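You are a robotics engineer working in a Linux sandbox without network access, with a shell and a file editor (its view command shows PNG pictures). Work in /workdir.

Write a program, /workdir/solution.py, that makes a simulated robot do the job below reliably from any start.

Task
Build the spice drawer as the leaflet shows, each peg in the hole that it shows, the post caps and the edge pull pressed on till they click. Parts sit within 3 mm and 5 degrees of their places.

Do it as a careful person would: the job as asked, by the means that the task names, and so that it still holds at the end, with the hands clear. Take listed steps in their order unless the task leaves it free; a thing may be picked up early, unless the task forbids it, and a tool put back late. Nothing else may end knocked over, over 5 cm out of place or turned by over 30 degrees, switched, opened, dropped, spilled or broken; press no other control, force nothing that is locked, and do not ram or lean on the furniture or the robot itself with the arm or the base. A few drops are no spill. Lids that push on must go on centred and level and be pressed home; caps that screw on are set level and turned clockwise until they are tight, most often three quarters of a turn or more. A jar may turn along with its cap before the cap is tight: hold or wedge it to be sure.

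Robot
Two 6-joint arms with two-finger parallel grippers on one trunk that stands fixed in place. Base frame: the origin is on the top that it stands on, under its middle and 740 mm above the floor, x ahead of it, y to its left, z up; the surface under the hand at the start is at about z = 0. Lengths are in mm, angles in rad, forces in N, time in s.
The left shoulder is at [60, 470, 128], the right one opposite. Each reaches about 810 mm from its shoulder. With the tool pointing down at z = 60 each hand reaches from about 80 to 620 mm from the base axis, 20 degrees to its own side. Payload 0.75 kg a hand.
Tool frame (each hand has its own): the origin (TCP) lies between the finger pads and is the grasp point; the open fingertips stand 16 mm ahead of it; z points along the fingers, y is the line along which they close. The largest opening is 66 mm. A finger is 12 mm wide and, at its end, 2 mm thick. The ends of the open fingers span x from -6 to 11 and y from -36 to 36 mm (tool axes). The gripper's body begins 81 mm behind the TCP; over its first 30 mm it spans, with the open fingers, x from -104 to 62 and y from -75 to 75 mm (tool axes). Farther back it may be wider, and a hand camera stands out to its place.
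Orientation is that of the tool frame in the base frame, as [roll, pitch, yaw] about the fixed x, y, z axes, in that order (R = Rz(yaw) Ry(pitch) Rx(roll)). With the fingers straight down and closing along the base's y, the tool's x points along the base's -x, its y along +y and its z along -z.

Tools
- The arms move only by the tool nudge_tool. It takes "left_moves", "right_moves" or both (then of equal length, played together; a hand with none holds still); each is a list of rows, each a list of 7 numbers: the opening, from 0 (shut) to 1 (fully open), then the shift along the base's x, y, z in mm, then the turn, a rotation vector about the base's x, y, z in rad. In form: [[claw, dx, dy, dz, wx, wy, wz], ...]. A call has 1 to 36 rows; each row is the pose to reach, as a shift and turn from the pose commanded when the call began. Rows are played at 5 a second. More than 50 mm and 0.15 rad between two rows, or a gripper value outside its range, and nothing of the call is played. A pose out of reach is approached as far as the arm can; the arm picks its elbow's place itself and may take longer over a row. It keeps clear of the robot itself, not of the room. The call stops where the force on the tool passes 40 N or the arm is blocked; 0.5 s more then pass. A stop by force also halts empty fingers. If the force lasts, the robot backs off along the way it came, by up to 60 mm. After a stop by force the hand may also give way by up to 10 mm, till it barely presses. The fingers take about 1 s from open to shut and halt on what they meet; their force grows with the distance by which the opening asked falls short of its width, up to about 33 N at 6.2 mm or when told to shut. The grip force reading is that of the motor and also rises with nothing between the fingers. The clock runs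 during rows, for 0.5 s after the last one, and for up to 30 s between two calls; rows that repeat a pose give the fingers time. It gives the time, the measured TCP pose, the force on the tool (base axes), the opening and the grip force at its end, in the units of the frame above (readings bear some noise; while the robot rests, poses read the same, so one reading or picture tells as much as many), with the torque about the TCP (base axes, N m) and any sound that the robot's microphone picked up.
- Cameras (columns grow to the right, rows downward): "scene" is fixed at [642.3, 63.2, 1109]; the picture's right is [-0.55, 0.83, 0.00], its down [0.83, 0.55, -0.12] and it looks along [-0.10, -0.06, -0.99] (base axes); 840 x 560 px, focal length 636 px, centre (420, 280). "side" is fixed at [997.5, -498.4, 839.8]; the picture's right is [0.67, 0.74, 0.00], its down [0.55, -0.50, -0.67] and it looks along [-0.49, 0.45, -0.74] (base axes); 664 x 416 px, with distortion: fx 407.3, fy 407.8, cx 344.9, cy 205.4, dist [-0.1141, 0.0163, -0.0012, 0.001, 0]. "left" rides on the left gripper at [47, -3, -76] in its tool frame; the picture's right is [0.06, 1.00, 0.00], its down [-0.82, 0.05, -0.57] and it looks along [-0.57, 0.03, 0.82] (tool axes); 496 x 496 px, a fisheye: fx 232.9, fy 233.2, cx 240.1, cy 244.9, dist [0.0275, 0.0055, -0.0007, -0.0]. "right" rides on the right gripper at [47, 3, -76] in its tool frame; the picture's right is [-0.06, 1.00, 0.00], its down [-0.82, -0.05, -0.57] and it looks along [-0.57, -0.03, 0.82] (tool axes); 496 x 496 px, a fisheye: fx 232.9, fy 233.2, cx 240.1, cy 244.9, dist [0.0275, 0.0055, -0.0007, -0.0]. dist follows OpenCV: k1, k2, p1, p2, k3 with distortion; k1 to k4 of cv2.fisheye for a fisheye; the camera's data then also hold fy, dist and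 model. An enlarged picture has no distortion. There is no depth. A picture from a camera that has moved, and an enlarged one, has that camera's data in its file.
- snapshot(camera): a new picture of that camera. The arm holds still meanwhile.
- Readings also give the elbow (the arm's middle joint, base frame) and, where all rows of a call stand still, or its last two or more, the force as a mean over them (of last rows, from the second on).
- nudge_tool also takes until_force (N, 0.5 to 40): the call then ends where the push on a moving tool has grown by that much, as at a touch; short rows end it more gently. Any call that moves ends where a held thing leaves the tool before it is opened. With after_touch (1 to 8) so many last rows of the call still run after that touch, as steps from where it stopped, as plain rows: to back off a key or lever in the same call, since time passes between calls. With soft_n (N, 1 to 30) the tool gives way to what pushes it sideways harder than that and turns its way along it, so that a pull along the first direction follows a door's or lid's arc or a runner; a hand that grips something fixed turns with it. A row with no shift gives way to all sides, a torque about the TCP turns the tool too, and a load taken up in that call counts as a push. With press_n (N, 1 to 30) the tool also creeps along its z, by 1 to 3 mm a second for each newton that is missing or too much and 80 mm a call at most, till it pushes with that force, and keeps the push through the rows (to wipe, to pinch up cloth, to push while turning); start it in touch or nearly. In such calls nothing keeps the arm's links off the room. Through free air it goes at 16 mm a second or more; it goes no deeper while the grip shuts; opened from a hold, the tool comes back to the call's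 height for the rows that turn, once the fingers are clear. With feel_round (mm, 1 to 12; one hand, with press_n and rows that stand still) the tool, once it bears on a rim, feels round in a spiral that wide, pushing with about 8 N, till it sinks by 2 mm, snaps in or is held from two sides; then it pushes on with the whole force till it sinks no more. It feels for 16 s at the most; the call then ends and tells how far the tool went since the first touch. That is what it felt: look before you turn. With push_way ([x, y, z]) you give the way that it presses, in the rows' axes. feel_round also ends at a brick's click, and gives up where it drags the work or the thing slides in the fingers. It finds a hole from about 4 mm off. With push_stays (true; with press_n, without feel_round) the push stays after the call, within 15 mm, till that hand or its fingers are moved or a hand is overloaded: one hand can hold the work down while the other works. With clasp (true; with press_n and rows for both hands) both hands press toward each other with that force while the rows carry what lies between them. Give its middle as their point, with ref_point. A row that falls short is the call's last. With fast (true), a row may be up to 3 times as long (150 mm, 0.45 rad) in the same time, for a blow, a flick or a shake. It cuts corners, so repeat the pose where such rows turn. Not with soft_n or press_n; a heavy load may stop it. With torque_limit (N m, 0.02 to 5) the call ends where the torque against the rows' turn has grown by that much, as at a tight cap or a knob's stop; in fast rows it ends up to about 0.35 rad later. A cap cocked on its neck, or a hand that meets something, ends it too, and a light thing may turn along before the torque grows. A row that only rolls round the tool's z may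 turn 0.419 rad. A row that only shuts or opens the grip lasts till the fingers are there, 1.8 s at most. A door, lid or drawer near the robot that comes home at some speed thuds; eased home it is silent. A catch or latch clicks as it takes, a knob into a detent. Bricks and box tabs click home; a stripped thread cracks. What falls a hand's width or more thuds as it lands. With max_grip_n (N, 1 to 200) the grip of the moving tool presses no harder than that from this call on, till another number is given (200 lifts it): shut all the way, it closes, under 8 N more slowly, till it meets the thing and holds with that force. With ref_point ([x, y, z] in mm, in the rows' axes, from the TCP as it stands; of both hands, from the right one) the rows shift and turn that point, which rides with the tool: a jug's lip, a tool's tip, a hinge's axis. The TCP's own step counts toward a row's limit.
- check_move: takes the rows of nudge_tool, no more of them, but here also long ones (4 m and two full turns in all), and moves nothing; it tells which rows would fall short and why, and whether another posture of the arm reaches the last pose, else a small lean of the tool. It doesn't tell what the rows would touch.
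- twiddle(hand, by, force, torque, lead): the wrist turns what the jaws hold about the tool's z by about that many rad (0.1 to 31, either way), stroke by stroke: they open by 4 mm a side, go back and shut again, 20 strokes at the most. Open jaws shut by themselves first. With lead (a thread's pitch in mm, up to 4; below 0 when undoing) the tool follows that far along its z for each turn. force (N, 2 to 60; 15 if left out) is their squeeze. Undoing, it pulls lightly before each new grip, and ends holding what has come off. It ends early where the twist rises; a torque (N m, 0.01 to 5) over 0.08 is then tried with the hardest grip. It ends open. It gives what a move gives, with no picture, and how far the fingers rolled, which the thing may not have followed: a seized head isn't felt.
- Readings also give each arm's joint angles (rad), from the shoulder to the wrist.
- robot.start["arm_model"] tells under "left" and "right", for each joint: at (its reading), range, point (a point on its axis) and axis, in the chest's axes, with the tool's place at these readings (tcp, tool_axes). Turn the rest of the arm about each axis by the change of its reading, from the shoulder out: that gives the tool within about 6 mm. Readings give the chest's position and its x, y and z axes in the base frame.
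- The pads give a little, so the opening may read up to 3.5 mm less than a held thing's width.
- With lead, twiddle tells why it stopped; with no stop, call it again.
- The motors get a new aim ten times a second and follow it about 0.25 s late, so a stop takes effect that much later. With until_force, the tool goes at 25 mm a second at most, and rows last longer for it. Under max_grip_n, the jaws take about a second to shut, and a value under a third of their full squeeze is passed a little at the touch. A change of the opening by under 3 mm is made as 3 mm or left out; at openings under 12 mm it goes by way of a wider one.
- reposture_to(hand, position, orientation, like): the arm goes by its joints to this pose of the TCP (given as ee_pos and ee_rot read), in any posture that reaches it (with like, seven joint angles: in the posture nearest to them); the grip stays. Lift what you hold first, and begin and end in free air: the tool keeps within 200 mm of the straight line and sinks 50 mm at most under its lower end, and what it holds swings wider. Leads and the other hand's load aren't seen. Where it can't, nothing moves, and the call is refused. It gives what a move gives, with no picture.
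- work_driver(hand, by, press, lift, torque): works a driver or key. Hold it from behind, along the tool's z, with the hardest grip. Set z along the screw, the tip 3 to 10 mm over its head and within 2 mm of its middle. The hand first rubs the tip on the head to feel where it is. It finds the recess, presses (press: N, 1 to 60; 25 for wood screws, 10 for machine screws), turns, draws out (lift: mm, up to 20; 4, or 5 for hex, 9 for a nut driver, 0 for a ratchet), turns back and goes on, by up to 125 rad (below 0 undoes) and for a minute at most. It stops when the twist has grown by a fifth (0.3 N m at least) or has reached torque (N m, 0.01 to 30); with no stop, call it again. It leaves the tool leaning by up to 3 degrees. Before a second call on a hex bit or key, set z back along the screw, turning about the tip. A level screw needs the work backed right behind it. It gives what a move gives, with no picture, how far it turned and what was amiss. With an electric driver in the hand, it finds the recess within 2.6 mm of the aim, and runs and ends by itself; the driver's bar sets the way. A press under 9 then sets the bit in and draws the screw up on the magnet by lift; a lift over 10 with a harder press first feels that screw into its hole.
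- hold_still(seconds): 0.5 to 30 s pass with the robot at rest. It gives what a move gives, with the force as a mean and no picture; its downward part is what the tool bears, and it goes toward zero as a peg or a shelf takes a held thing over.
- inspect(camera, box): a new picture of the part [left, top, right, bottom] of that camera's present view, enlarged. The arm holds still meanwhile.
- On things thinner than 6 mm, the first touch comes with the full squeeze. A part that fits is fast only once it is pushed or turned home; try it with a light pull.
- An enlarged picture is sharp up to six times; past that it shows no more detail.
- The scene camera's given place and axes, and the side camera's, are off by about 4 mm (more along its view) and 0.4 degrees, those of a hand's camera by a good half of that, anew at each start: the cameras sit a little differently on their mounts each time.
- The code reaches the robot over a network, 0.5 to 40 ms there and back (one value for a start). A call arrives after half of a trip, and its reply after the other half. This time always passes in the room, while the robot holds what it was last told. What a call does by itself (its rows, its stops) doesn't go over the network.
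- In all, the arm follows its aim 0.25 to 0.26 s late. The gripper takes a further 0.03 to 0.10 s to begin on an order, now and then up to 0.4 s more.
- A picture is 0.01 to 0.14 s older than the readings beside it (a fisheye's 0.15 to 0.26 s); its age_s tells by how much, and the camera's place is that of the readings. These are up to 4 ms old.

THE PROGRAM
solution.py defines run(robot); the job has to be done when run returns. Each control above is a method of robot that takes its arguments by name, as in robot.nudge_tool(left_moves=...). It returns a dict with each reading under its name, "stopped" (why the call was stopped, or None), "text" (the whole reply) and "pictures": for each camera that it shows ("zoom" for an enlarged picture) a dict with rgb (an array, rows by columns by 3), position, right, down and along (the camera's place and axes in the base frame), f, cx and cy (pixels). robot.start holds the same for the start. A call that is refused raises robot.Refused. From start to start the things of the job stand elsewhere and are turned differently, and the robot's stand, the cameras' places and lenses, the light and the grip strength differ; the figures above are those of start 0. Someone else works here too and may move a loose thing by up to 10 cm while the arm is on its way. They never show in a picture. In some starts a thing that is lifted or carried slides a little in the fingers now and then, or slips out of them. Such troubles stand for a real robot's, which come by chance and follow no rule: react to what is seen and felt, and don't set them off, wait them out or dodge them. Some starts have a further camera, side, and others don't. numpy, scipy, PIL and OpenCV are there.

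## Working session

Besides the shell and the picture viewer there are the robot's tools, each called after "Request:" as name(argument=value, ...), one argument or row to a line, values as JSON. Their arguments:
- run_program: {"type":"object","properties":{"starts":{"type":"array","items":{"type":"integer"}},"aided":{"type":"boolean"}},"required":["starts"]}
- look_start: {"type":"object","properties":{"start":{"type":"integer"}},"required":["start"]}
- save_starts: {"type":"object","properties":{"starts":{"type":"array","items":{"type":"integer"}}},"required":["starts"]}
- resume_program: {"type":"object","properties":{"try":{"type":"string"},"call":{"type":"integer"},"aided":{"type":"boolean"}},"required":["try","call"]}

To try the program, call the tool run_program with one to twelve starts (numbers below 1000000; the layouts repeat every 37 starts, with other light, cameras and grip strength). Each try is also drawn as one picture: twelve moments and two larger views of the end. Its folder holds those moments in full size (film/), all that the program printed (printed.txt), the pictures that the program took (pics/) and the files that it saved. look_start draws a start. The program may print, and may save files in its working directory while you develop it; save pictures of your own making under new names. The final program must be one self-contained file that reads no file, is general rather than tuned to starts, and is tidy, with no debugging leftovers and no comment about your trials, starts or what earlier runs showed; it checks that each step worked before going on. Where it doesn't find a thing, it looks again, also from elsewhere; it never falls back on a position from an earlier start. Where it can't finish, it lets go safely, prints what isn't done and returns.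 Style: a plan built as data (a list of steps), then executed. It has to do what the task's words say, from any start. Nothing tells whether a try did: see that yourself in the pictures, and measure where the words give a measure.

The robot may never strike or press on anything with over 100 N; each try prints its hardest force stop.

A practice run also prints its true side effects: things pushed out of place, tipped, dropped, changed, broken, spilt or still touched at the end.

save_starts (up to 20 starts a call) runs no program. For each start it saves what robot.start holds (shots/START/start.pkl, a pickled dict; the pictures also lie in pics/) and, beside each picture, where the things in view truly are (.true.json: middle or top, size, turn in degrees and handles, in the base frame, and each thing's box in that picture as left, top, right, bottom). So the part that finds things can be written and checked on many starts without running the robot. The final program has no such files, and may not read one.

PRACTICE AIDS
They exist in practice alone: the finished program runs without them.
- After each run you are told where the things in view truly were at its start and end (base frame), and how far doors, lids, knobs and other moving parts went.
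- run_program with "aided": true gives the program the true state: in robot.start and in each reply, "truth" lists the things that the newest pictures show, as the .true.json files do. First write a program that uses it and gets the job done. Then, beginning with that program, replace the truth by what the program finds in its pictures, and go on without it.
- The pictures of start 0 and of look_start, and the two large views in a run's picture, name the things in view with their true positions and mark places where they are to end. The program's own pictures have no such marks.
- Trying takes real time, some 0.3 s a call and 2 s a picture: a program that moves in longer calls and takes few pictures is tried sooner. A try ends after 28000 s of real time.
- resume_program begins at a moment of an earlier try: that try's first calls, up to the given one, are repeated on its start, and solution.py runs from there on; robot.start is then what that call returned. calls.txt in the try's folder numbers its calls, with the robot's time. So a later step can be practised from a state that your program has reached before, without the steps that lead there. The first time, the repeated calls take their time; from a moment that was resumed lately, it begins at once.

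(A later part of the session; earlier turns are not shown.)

```bash
cd /workdir && cat src/geo.py src/cam.py src/shapes.py src/kinds.py
```

```text
import itertools
import re
from dataclasses import dataclass

import cv2
import numpy as np
from scipy.spatial.transform import Rotation

# ---------------------------------------------------------------- poses (4 x 4 matrices; most helpers also take stacks)

UP = np.array([0.0, 0.0, 1.0])
DEG = np.pi / 180
SAME = np.eye(4)


def norm(v):
    return np.linalg.norm(v, axis=-1)


def unit(v):
    return np.asarray(v, float) / max(norm(v), 1e-9)


def ramp(value, low, high):
    return np.clip((value - low) / (high - low), 0, 1)


def turn(vector):
    return cv2.Rodrigues(np.asarray(vector, float))[0]


def turn_vector(R):
    return Rotation.from_matrix(R).as_rotvec()


def pose(p=(0, 0, 0), R=np.eye(3)):
    T = np.zeros(np.broadcast_shapes(np.shape(p)[:-1], np.shape(R)[:-2]) + (4, 4))
    T[..., :3, :3], T[..., :3, 3], T[..., 3, 3] = R, p, 1
    return T


def about(axis, angle):
    i, j = (axis + 1) % 3, (axis + 2) % 3
    T = np.tile(SAME, np.shape(angle) + (1, 1))
    T[..., i, i] = T[..., j, j] = np.cos(angle)
    T[..., j, i], T[..., i, j] = np.sin(angle), -np.sin(angle)
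    return T


def rot_x(angle):
    return about(0, angle)


def rot_y(angle):
    return about(1, angle)


def rot_z(angle):
    return about(2, angle)


def at(x, y, z=0.0, degrees=0.0):
    return pose((x, y, z)) @ rot_z(degrees * DEG)


def inv(T):
    R = np.swapaxes(T[..., :3, :3], -1, -2)
    return pose(-(R @ T[..., :3, 3:])[..., 0], R)


def squared_up(T):
    u, _, vt = np.linalg.svd(T[:3, :3])
    return pose(T[:3, 3], u @ vt)


def apply(T, points):
    return np.asarray(points, float) @ T[:3, :3].T + T[:3, 3]


def shifted(T, d):
    return pose(T[..., :3, 3] + d, T[..., :3, :3])


def turned_about(T, point, vector):
    return pose(point) @ pose(R=turn(vector)) @ pose(-np.asarray(point)) @ T


def small_pose(d):
    return pose(d[:3], turn(d[3:]))


def as_vector(T):
    return np.r_[T[:3, 3], turn_vector(T[:3, :3])]


def yaw_of(T):
    return np.arctan2(T[1, 0], T[0, 0])


def gap(A, B):
    """Distance and angle between two poses."""
    return norm(A[:3, 3] - B[:3, 3]), norm(turn_vector(A[:3, :3].T @ B[:3, :3]))


def blend(A, B, s):
    w = turn_vector(B[:3, :3] @ A[:3, :3].T)
    return pose(A[:3, 3] + s * (B[:3, 3] - A[:3, 3]), turn(s * w) @ A[:3, :3])


def tool_pose(point, heading, pitch):
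    """The tool at a point, leaning from straight down by pitch so that it points along heading."""
    return pose(point) @ rot_z(heading) @ rot_y(np.pi - np.asarray(pitch))


# ---------------------------------------------------------------- arm kinematics

SIDE = {"left": 1, "right": -1}
SHOULDER = {hand: np.array([60.0, 470.0 * side, 128.0]) for hand, side in SIDE.items()}
UPPER_ARM, FOREARM, HAND_LENGTH, ELBOW_SET = np.hypot(300, 59.55), 300.0, 199.7, np.arctan2(59.55, 300)
JOINT_LOW = np.array([-3.0, -1.75, 0.25, -3.0, 0.05, -3.0])
JOINT_HIGH = np.array([3.0, 1.2, 3.05, 3.0, 2.15, 3.0])


def arm_frames(hand, q):
    """The frames of the six joints; the last is that of the tool."""
    waist = pose(SHOULDER[hand]) @ rot_z(q[..., 0])
    upper = waist @ rot_y(q[..., 1] + ELBOW_SET)
    elbow = upper @ at(0, 0, UPPER_ARM) @ rot_y(q[..., 2] - ELBOW_SET)
    fore = elbow @ at(0, 0, FOREARM) @ rot_z(q[..., 3])
    wrist = fore @ rot_y(q[..., 4])
    return waist, upper, elbow, fore, wrist, wrist @ at(0, 0, HAND_LENGTH) @ rot_z(q[..., 5])


def forward(hand, q):
    return arm_frames(hand, q)[-1]


def joints(hand, T):
    """Joint angles for a tool pose, with the wrist bent downward; a pose too far away gives the straight arm."""
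    d = T[..., :3, 3] - HAND_LENGTH * T[..., :3, 2] - SHOULDER[hand]
    waist = np.arctan2(d[..., 1], d[..., 0])
    bend = np.arccos(np.clip((norm(d) ** 2 - UPPER_ARM ** 2 - FOREARM ** 2) / (2 * UPPER_ARM * FOREARM), -1, 1))
    upper = np.arctan2(norm(d[..., :2]), d[..., 2]) - np.arctan2(FOREARM * np.sin(bend), UPPER_ARM + FOREARM * np.cos(bend))
    W = rot_y(-upper - bend) @ rot_z(-waist) @ T
    return np.stack([waist, upper - ELBOW_SET, bend + ELBOW_SET, np.arctan2(W[..., 1, 2], W[..., 0, 2]),
                     np.arccos(np.clip(W[..., 2, 2], -1, 1)), np.arctan2(W[..., 2, 1], -W[..., 2, 0])], -1)


def awkwardness(q):
    """Grows as a posture nears the straight arm, the straight wrist or a joint's stop; infinite where it is of no use."""
    room = np.stack([q[..., 2] - 0.6, 2.95 - q[..., 2], 1.15 - q[..., 1], q[..., 1] + 1.5, q[..., 4] - 0.3, 2.07 - q[..., 4],
                     (2.4 - np.abs(q[..., 3])) / 3, 2.9 - np.abs(q[..., 5]), 1.9 - np.abs(q[..., 0])], -1)
    cost = (ramp(room, np.array([0.5, 0.3, 0.2, 0.3, 0.5, 0.2, 0.5, 0.3, 0.3]), 0) ** 2 * [4, 2, 1, 1, 2, 1, 2, 1, 1]).sum(-1)
    return np.where(room.min(-1) > 0, cost, np.inf)


def jacobian(hand, q):
    """Shift and turn of the tool, in base axes, for each joint."""
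    frames = arm_frames(hand, q)
    tip = frames[-1][:3, 3]
    axes = [F[:3, k] for F, k in zip(frames, (2, 1, 1, 2, 1, 2))]
    return np.array([np.r_[np.cross(a, tip - F[:3, 3]), a] for a, F in zip(axes, frames)]).T


# ---------------------------------------------------------------- pictures

class View:
    """One picture with its lens; T is the pose given for its camera (x right, y down, z ahead)."""

    def __init__(self, picture):
        self.rgb = np.ascontiguousarray(picture["rgb"][..., :3])
        self.f, self.cx, self.cy = picture["f"], picture["cx"], picture["cy"]
        self.fy = picture.get("fy", self.f)
        self.fisheye = picture.get("model") == "fisheye"
        self.dist = np.asarray(picture["dist"], float) if "dist" in picture else None
        self.T = squared_up(pose(picture["position"], np.array([picture[k] for k in ("right", "down", "along")], float).T))
        self.height, self.width = self.rgb.shape[:2]
        self.cache = {}

    def project(self, X):
        """Pixel indices of points given in the camera's frame."""
        X = np.asarray(X, float)
        if self.fisheye:
            r = np.maximum(np.hypot(X[..., 0], X[..., 1]), 1e-9)
            a = np.arctan2(r, X[..., 2])
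            k = self.dist
            s = a * (1 + a ** 2 * (k[0] + a ** 2 * (k[1] + a ** 2 * (k[2] + a ** 2 * k[3])))) / r
            x, y = X[..., 0] * s, X[..., 1] * s
        else:
            z = np.maximum(X[..., 2], 1e-3)
            x, y = X[..., 0] / z, X[..., 1] / z
            if self.dist is not None:
                k1, k2, p1, p2, k3 = self.dist
                r2 = np.minimum(x * x + y * y, 2.0)
                s = 1 + r2 * (k1 + r2 * (k2 + r2 * k3))
                x, y = x * s + 2 * p1 * x * y + p2 * (r2 + 2 * x * x), y * s + p1 * (r2 + 2 * y * y) + 2 * p2 * x * y
        return np.stack([self.f * x + self.cx - 0.5, self.fy * y + self.cy - 0.5], -1)

    def rays(self, uv):
        """Directions, in the camera's frame, of pixel indices."""
        uv = np.asarray(uv, float)
        x, y = (uv[..., 0] + 0.5 - self.cx) / self.f, (uv[..., 1] + 0.5 - self.cy) / self.fy
        if not self.fisheye:
            return np.stack([x, y, np.ones_like(x)], -1)
        r = np.maximum(np.hypot(x, y), 1e-9)
        a, k = r.copy(), self.dist
        for _ in range(6):
            a = r / (1 + a ** 2 * (k[0] + a ** 2 * (k[1] + a ** 2 * (k[2] + a ** 2 * k[3]))))
        return np.stack([x / r * np.sin(a), y / r * np.sin(a), np.cos(a)], -1)

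    def inside(self, uv, margin=0):
        ok = ((uv[..., 0] >= margin) & (uv[..., 0] <= self.width - 1 - margin)
              & (uv[..., 1] >= margin) & (uv[..., 1] <= self.height - 1 - margin))
        if self.fisheye:
            ok &= np.hypot(uv[..., 0] - self.cx, uv[..., 1] - self.cy) < 1.04 * self.f - margin
        return ok

    def smooth(self, sigma):
        """The picture blurred, on a scale on which steps in dark and in light parts weigh alike."""
        if sigma not in self.cache:
            self.cache[sigma] = cv2.GaussianBlur(np.log(self.rgb.astype(np.float32) + 25), (0, 0), sigma)
        return self.cache[sigma]

    @property
    def tint(self):
        """Red and blue against green, and lightness, all as logarithms."""
        if "tint" not in self.cache:
            light = np.log(cv2.GaussianBlur(self.rgb, (0, 0), 0.8).astype(np.float32) + 4)
            self.cache["tint"] = np.stack([light[..., 0] - light[..., 1], light[..., 2] - light[..., 1], light[..., 1]], -1)
        return self.cache["tint"]

    def on_level(self, camera, uv, z):
        """The point at height z that a pixel shows."""
        ray = camera[:3, :3] @ self.rays(uv)
        return camera[:3, 3] + ray * (z - camera[2, 3]) / min(ray[2], -1e-6)

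    def box_round(self, camera, points, most=6.0):
        """The box to enlarge so as to see the points."""
        uv = self.project(apply(inv(camera), points))
        size = np.array([self.width, self.height], float)
        half = size / 2 * np.clip(1.15 * (np.ptp(uv, axis=0) / size).max(), 1 / most, 1)
        middle = np.clip((uv.min(0) + uv.max(0)) / 2, half, size - half)
        return np.r_[middle - half, middle + half]


def sample(image, uv):
    """Values of an image at pixel indices of any shape."""
    flat = np.asarray(uv, np.float32).reshape(-1, 2)
    count = len(flat)
    flat = np.vstack([flat, np.zeros((-count % 512 or (512 if count == 0 else 0), 2), np.float32)]).reshape(-1, 512, 2)
    out = cv2.remap(image, flat, None, cv2.INTER_LINEAR, borderMode=cv2.BORDER_REPLICATE)
    return out.reshape((-1,) + image.shape[2:])[:count].reshape(np.shape(uv)[:-1] + image.shape[2:])


def plan_view(view, camera, frame, xs, ys, z=0.0):
    """The plane at height z of a frame as a map: rows follow xs, columns follow ys."""
    grid = np.stack(np.broadcast_arrays(xs[:, None], ys[None, :], z), -1)
    uv = view.project(apply(inv(camera) @ frame, grid))
    return sample(view.rgb, uv), view.inside(uv)


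# ---------------------------------------------------------------- shapes

def box(x0, x1, y0, y1, z0, z1):
    return [[min(x0, x1), min(y0, y1), min(z0, z1)], [max(x0, x1), max(y0, y1), max(z0, z1)]]


def square(half, z0, z1, x=0.0, y=0.0):
    return box(x - half, x + half, y - half, y + half, z0, z1)


def corners_of(b):
    return np.array([(x, y, z) for x in np.array(b)[:, 0] for y in np.array(b)[:, 1] for z in np.array(b)[:, 2]])


class Blocks:
    """Boxes in space, for clearance: their poses (in a stack of n, or stacks of such) and half sizes."""

    def __init__(self, T, half):
        self.T, self.half = T, half

    @classmethod
    def of(cls, boxes, margin=0.0):
        boxes = np.array(boxes, float).reshape(-1, 2, 3)
        return cls(pose(boxes.mean(1)), (boxes[:, 1] - boxes[:, 0]) / 2 + margin)

    @classmethod
    def joined(cls, parts):
        return cls(np.concatenate([p.T for p in parts], -3), np.concatenate([p.half for p in parts]))

    def at(self, T, margin=0.0):
        return Blocks(T[..., None, :, :] @ self.T, self.half + margin)

    def clearance(self, fixed, most=10.0):
        """For each stack, the least distance to the fixed blocks (a lower bound, counted up to most)."""
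        stacks = self.T.reshape((-1, len(self.half), 4, 4))
        least, back, radius = np.full(len(stacks), most), inv(fixed.T), norm(self.half)
        for first in range(0, len(stacks), 200):
            T = stacks[first:first + 200]
            centres = (T[..., :, 3].reshape(-1, 4) @ back[:, :3].reshape(-1, 4).T).reshape(len(T), len(radius), -1, 3)
            k, i, j = np.nonzero(norm(np.maximum(np.abs(centres) - fixed.half, 0)) < radius[:, None] + most)
            R, t, a, b = back[j, :3, :3] @ T[k, i, :3, :3], centres[k, i, j], fixed.half[j], self.half[i]
            A, one, two = np.abs(R), [1, 2, 0], [2, 0, 1]
            faces = np.maximum((np.abs(t) - a - (A * b[:, None]).sum(2)).max(1),
                               (np.abs((R * t[..., None]).sum(1)) - b - (A * a[..., None]).sum(1)).max(1))
            edges = (np.abs(t[:, two, None] * R[:, one] - t[:, one, None] * R[:, two]) - a[:, one, None] * A[:, two]
                     - a[:, two, None] * A[:, one] - b[:, None, one] * A[..., two] - b[:, None, two] * A[..., one] - 1e-3)
            np.minimum.at(least, first + k, np.maximum(faces, (edges / np.sqrt(1 + 1e-9 - R ** 2)).max((1, 2))))
        return least.reshape(self.T.shape[:-3])


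@dataclass
class Edges:
    """Points on edges: their directions and spacing, and how far from the sharp corner a rounded edge shows."""
    points: np.ndarray
    directions: np.ndarray
    spacing: np.ndarray
    inset: np.ndarray


class Shape:
    """A solid of boxes, each with its edges rounded by a radius, and of upright rods (radius, z0, z1),
    with round (x, y, z, r) and square (x, y, z, half) holes. Edges below floor are left out."""

    def __init__(self, boxes=(), rods=(), round_holes=(), square_holes=(), rounding=0.0, spacing=1.0, floor=-np.inf):
        self.boxes, self.rods = np.array(boxes, float).reshape(-1, 2, 3), list(rods)
        self.spacing, self.floor = spacing, floor
        lines = list(self._box_edges(np.broadcast_to(rounding, len(self.boxes))))
        for x, y, z, r in list(round_holes) + [(0, 0, z, r) for r, z0, z1 in rods for z in (z0, z1)]:
            a = np.arange(0, 2 * np.pi, min(spacing / r, 0.4))
            lines.append((np.c_[x + r * np.cos(a), y + r * np.sin(a), z + 0 * a], np.c_[np.cos(a), np.sin(a), 0 * a], UP, 0.0))
        for (x, y, z, h), R in itertools.product(square_holes, rot_z(np.arange(4) * np.pi / 2)[:, :3, :3]):
            t = np.linspace(-0.8 * h, 0.8 * h, max(5, int(2 * h / spacing)))
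            lines.append((np.c_[t, h + 0 * t, 0 * t] @ R.T + [x, y, z], -R[:, 1], UP, 0.0))
        rows = np.vstack([np.hstack([np.broadcast_to(column, line[0].shape) for column in line]) for line in lines])
        rows = rows[rows[:, 2] > floor].reshape(-1, 4, 3)
        self.points, self.faces, self.rounding = rows[:, 0], rows[:, 1:3], rows[:, 3]
        self.directions = np.cross(rows[:, 1], rows[:, 2])
        solids = np.array(list(self.boxes) + [square(r, z0, z1) for r, z0, z1 in rods])
        self.blocks, self.bounds = Blocks.of(solids), np.array([solids.min((0, 1)), solids.max((0, 1))])
        ring = np.exp(1j * np.arange(12) * np.pi / 6)
        self.hulls = [corners_of(b) for b in self.boxes]
        self.hulls += [np.array([(r * p.real, r * p.imag, z) for p in ring for z in (z0, z1)]) for r, z0, z1 in rods]
        self.corners, self.middle = np.vstack(self.hulls), self.bounds.mean(0)
        self.weight = 7e-6 * np.prod(2 * self.blocks.half, 1).sum()

    def contains(self, P):
        inside = ((P[:, None] > self.boxes[:, 0]) & (P[:, None] < self.boxes[:, 1])).all(2).any(1)
        for r, z0, z1 in self.rods:
            inside |= (np.hypot(P[:, 0], P[:, 1]) < r) & (P[:, 2] > z0) & (P[:, 2] < z1)
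        return inside

    def _box_edges(self, roundings):
        """For each edge of each box: its points that stand out, the normals of its two faces, and its radius."""
        E = np.eye(3)
        for (corners, radius), k, a, b in itertools.product(zip(self.boxes, roundings), range(3), (0, 1), (0, 1)):
            i, j = (k + 1) % 3, (k + 2) % 3
            count = max(1, int((corners[1, k] - corners[0, k]) / self.spacing))
            t = corners[0, k] + (np.arange(count) + 0.5) / count * (corners[1, k] - corners[0, k])
            P = t[:, None] * E[k] + corners[a, i] * E[i] + corners[b, j] * E[j]
            filled = sum(self.contains(P + 0.02 * (s * E[i] + u * E[j])).astype(int) for s in (-1, 1) for u in (-1, 1))
            yield P[filled == 1], (2 * a - 1) * E[i], (2 * b - 1) * E[j], radius

    def edges(self, eye):
        """The edges, and the rods' outlines, as seen from eye."""
        facing = np.einsum("nkj,nj->nk", self.faces, eye - self.points)
        mix = np.where((facing > 0).all(1, keepdims=True), 1.0, np.abs(facing[:, ::-1]) + 1e-9)
        inset = self.rounding * np.einsum("nk,nkj->nj", mix / norm(mix)[:, None] - 1, self.faces)
        P, D = [self.points], [self.directions]
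        for r, z0, z1 in self.rods:
            z = np.arange(max(z0, self.floor) + 0.5, z1, self.spacing)
            spread = np.arccos(min(1.0, r / max(np.hypot(eye[0], eye[1]), 1e-6)))
            for a in np.arctan2(eye[1], eye[0]) + np.array([-spread, spread]):
                P.append(np.c_[r * np.cos(a) + 0 * z, r * np.sin(a) + 0 * z, z])
                D.append(np.tile(UP, (len(z), 1)))
        P, D = np.vstack(P), np.vstack(D)
        return Edges(P, D, np.full(len(P), self.spacing), np.vstack([inset, np.zeros((len(P) - len(inset), 3))]))

    def hides(self, eye, P):
        """Which points the shape hides from eye."""
        d = P - eye
        d[np.abs(d) < 1e-9] = 1e-9
        hidden = np.zeros(len(P), bool)

        def crosses(boxes, d):
            a, b = (boxes[None, :, 0] + 0.03 - eye) / d[:, None], (boxes[None, :, 1] - 0.03 - eye) / d[:, None]
            return (np.maximum(np.minimum(a, b).max(2), 0) < np.minimum(np.maximum(a, b).min(2), 1)).any(1)

        near = crosses(self.bounds[None], d)
        d = d[near]
        if len(d):
            hit = crosses(self.boxes, d) if len(self.boxes) else np.zeros(len(d), bool)
            for r, z0, z1 in self.rods:
                a, b = (d[:, :2] ** 2).sum(1), d[:, :2] @ eye[:2]
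                root = np.sqrt(np.maximum(b * b - a * (eye[:2] @ eye[:2] - (r - 0.05) ** 2), 0))
                s, u = (z0 + 0.03 - eye[2]) / d[:, 2], (z1 - 0.03 - eye[2]) / d[:, 2]
                hit |= np.maximum((-b - root) / a, np.maximum(np.minimum(s, u), 0)) < np.minimum((-b + root) / a, np.minimum(np.maximum(s, u), 1))
            hidden[near] = hit
        return hidden


class Group:
    """Shapes that move as one, each at its pose in the group's frame."""

    def __init__(self, members):
        self.members = [(shape, T, inv(T)) for shape, T in members]
        self.hulls = [apply(T, hull) for shape, T in members for hull in shape.hulls]
        self.corners = np.vstack(self.hulls)
        self.middle = (self.corners.min(0) + self.corners.max(0)) / 2

    def edges(self, eye):
        parts = [(T, shape.edges(apply(back, eye))) for shape, T, back in self.members]
        columns = zip(*[(apply(T, e.points), e.directions @ T[:3, :3].T, e.spacing, e.inset @ T[:3, :3].T) for T, e in parts])
        return Edges(*map(np.concatenate, columns))

    def hides(self, eye, P):
        return np.any([shape.hides(apply(back, eye), apply(back, P)) for shape, _, back in self.members], 0)


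class Lines:
    """Straight edges that hide nothing."""

    def __init__(self, segments):
        self.points = np.vstack([np.linspace(a, b, int(norm(np.subtract(b, a)) / 0.5)) for a, b in segments])
        self.directions = np.vstack([np.tile(unit(np.subtract(b, a)), (int(norm(np.subtract(b, a)) / 0.5), 1)) for a, b in segments])

    def edges(self, eye):
        return Edges(self.points, self.directions, np.full(len(self.points), 0.5), 0 * self.points)

    def hides(self, eye, P):
        return np.zeros(len(P), bool)


def panel(length, height, ribs=()):
    return Shape([box(-length / 2, length / 2, -3, 3, 0, height)] + rib_pairs(ribs, 3))


def rib_pairs(places, face):
    return [box(x + d - 2, x + d + 2, face, face + 5, 0.5, RIB_HEIGHT) for x in places for d in (-5.5, 5.5)]


RIB_HEIGHT, POST_HEIGHT, NOTCH_HEIGHT = 52.0, 80.0, 67.5
BOARD_TOP, TRAY_TOP, RACK_TOP = 22.0, 19.0, 9.0
SOCKETS = [(x, y) for x in (-108, 108) for y in (-128, 128)]
HOLES = [(x, y) for x in (-66, -22, 22, 66) for y in (30, 64, 98)]
TRAY_ROW = (-81, -27, 27, 81)
RACK_SLOTS = [(-150, 8.7)] + [(x, 3.6) for x in (-100, -50, 0, 50, 100)]

BOTTOM = Shape([box(-120, 120, -140, 140, -14.8, 0)], round_holes=[(x, y, 0, 4.75) for x, y in HOLES],
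               square_holes=[(x, y, 0, 6.3) for x, y in SOCKETS])
TRAY = Shape([box(-135, 135, -110, 110, -14, 0)], round_holes=[(-30, y, 0, 4.75) for y in TRAY_ROW],
             square_holes=[(-100, y, 0, 6.3) for y in TRAY_ROW])
RACK = Shape([box(-175, 125, -110, 110, -9, 0)] + [box(x + s * half, x + s * (half + 8), y - 19.6, y + 19.6, 0, 19.6)
                                                    for x, half in RACK_SLOTS for y in (-75, 75) for s in (-1, 1)])
LEAFLET = Shape([box(-3, 0, -210, 210, 0, 300)], spacing=2.0)
PEG = Shape(rods=[(8.9, 0, 53.3), (7.35, 53.3, 55), (4.45, -11.2, 0)], spacing=0.5)
POST = Shape([box(-5, 11, -11, 5, 0, 80), box(-11, -5, -11, -3.5, 0, 80), box(-11, -3.5, 3.5, 11, 0, 80), box(3.5, 11, 5, 11, 0, 80),
              square(5.7, -13.7, 0)], spacing=0.5)
CAP = Shape([square(14.25, 0.03, 4), square(14.25, -8.1, -0.03)], rounding=(1.0, 0.4), spacing=0.5)
PULL = Shape([box(x0, x1, -40, 40, z0, z1) for x0, x1, z0, z1 in [(-11.2, 11.17, 0.03, 2.6), (11.23, 29.4, 0.03, 2.6), (-11.2, -8.5, -9.8, -0.03),
                                                                  (8.5, 11.2, -9.8, -0.03), (27, 29.4, -6, -0.03)]], rounding=0.5, spacing=0.5)
FRONT = Shape([box(-116.5, 116.5, -8, 8, 0, NOTCH_HEIGHT), box(-116.5, -41, -8, 8, NOTCH_HEIGHT, 70), box(41, 116.5, -8, 8, NOTCH_HEIGHT, 70),
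               box(-122.5, 122.5, -3, 3, 0, 65)] + rib_pairs([0], 8))
BACK, RIBBED, PLAIN = panel(245, 70, [0]), panel(205, 70, [-35, 35]), panel(205, 70)
LONG, SHORT = panel(204, 54, [-37.5, 32.5]), panel(121, 54)


# ---------------------------------------------------------------- the hand and the ways to hold each kind of part

FINGER_SLICES = (0, 5, 11, 19, 32, 55, 97)
HAND_BODY = [box(-20, 33, -75, 75, -112, -81), box(36, 64, -18, 18, -100, -74), box(-104, -60, -25, 25, -145, -85),
             box(-30, 35, -40, 40, -225, -112)]
LINKS = [Shape(boxes, spacing=1e3) for boxes in ([square(22, 0, 300), box(-30, 80, -52, 52, 270, 330)],
                                                 [box(-25, 25, -50, 50, -25, 55), box(-20, 20, -27, 27, 55, 200)], [box(-25, 25, -40, 40, -110, 22)])]
HAND_CAMERA = np.array([47.0, 0.0, -76.0])
PAD = np.array([(x, 0, z) for x in (-5, -2.5, 0, 2.5, 5) for z in np.arange(-5, 16, 2.5)])
PAD_MIDDLE = at(0, 0, 6)
OPEN_FINGERS = Lines([line for s in (-1, 1) for line in [((8, s * 36.6, 15), (14.7, s * 46.2, -14)), ((-4.4, s * 34.3, 14), (-11.8, s * 34.3, -30)),
                                                         ((-3, s * 34.1, 16), (5, s * 32.5, 16))]])


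def finger_boxes(opening, closing=None):
    """The two tapering fingers in the tool's frame; with closing, all the room that they sweep as they shut to that width."""
    inner = (opening if closing is None else closing) / 2
    return [box(-6 - 0.145 * far, 6 + 0.3 * far, s * inner, s * (opening / 2 + min(2.5 + 0.33 * far, 26)), 16 - far, 16 - near)
            for s in (-1, 1) for near, far in zip(FINGER_SLICES, FINGER_SLICES[1:])]


def hand_blocks(opening, closing=None, margin=4.0):
    return Blocks.joined([Blocks.of(finger_boxes(opening, closing)), Blocks.of(HAND_BODY, margin)])


def link_poses(hand, q):
    _, upper, elbow, fore, _, _ = arm_frames(hand, q)
    return upper @ rot_y(-ELBOW_SET), elbow, fore


def link_blocks(hand, q):
    return Blocks.joined([shape.blocks.at(T) for shape, T in zip(LINKS, link_poses(hand, q))])


@dataclass
class Faces:
    """Two opposite faces to grip: the middle plane (x and z of frame), its outline, and where on it the pads may lie."""
    frame: np.ndarray
    width: float
    outline: tuple
    xs: tuple
    zs: tuple
    least_cover: float = 0.55


class Kind:
    """A kind of thing: its shape and colour, the turns that leave it the same, its grips, and the noses that go in first."""

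    def __init__(self, name, shape, colour=None, faces=(), turns=1, lever=40.0, noses=((0, 0, -15),), margin=0.0):
        self.name, self.shape, self.colour, self.faces, self.lever, self.margin = name, shape, colour, faces, lever, margin
        self.turns, self.noses = rot_z(np.arange(turns) * 2 * np.pi / turns), np.array(noses, float)
        self._grips = None

    def blindness(self):
        """A cost for each grip with which the hand's camera can't see past the fingers to any of the noses."""
        back = inv(self.grips[0])
        rays = self.noses @ back[:, :3, :3].transpose(0, 2, 1) + back[:, None, :3, 3] - HAND_CAMERA
        angle = np.arctan2(-rays[..., 0], rays[..., 2]) / DEG
        return 2 * (ramp(angle, 15, 27) + ramp(angle, -12, -24)).min(1)

    @property
    def grips(self):
        """Tool poses in the part's frame, with the width of each grip and a cost for its weakness."""
        if self._grips is None:
            self._grips = [np.concatenate(column) for column in zip(*map(self._grips_on, self.faces))]
        return self._grips

    def _grips_on(self, faces):
        x, z, angle, roll = (a.ravel() for a in np.meshgrid(faces.xs, faces.zs, np.arange(-180, 180, 7.5) * DEG, (0, np.pi)))
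        G = pose(np.c_[x, 0 * x, z]) @ rot_y(angle) @ rot_z(roll) @ inv(PAD_MIDDLE)
        P = G[:, None, :3, 3] + PAD @ G[:, :3, :3].transpose(0, 2, 1)
        x0, x1, z0, z1 = faces.outline
        cover = ((P[..., 0] > x0) & (P[..., 0] < x1) & (P[..., 2] > z0) & (P[..., 2] < z1)).mean(1)
        G, cover = faces.frame @ G[cover >= faces.least_cover], cover[cover >= faces.least_cover]
        hand = hand_blocks(faces.width + 20, faces.width + 1.6)
        hand.half = hand.half + [2, 0, 0]
        free = hand.at(G).clearance(self.shape.blocks, 1.0) > 0
        off_centre = norm((G @ PAD_MIDDLE)[:, :3, 3] - self.shape.middle)
        return G[free], np.full(free.sum(), faces.width), (2 * (1 - cover) ** 2 + (off_centre / self.lever) ** 2)[free]


def panel_kind(name, shape, colour, turns=1, thickness=6.0, more=()):
    length, height = shape.boxes[0, 1, [0, 2]]
    xs = np.arange(-12 * ((length - 14) // 12), length - 13, 12)
    return Kind(name, shape, colour, [Faces(SAME, thickness, (-length, length, 0, height), xs, (height - 20, height - 13, height - 7, 12)), *more],
                turns, lever=60.0, noses=[(-length, 0, 0), (length, 0, 0)])


QUARTER = rot_z(np.pi / 2)
PEG_KIND = Kind("peg", PEG, "green", [Faces(SAME, 18, (-9, 9, 0, 55), [0], range(10, 51, 8), 0.7)], turns=24)
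POST_KIND = Kind("post", POST, "grey", [Faces(F, 22, (-11, 11, 0, 80), [0], range(12, 73, 10), 0.8) for F in (SAME, QUARTER)], lever=50.0)
CAP_KIND = Kind("cap", CAP, "black", [Faces(SAME, 28.5, (-14, 14, -8, 4), np.arange(-16, 17, 2), (2, 4, 6), 0.25)], turns=4, lever=25.0,
                noses=[(0, 0, -25)])
PULL_KIND = Kind("edge pull", PULL, "brass", [Faces(at(9.1, 0) @ QUARTER, 40.6, (-40, 40, -6, 2.6), range(-32, 33, 8), (0, 2, 4), 0.25)],
                 noses=[(0, -40, -15), (0, 40, -15)])
FRONT_KIND = panel_kind("oak front panel", FRONT, "oak", thickness=16.0,
                        more=[Faces(at(0, 10.5) @ QUARTER, 15, (-2.5, 2.5, 0, RIB_HEIGHT), (8.5, 9.5), (27, 35, 43), 0.1)])
BACK_KIND = panel_kind("back panel", BACK, "grey")
RIBBED_KIND = panel_kind("ribbed side panel", RIBBED, "grey")
PLAIN_KIND = panel_kind("plain side panel", PLAIN, "grey", turns=2)
LONG_KIND = panel_kind("long divider", LONG, "yellow")
SHORT_KIND = panel_kind("short divider", SHORT, "yellow", turns=2)
RIBBED_KINDS = (FRONT_KIND, BACK_KIND, RIBBED_KIND, LONG_KIND)
BOTTOM_KIND, TRAY_KIND, RACK_KIND = Kind("drawer bottom", BOTTOM), Kind("tray", TRAY), Kind("rack", RACK)
LEAFLET_KIND = Kind("leaflet", LEAFLET, "grey", margin=8.0)
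```

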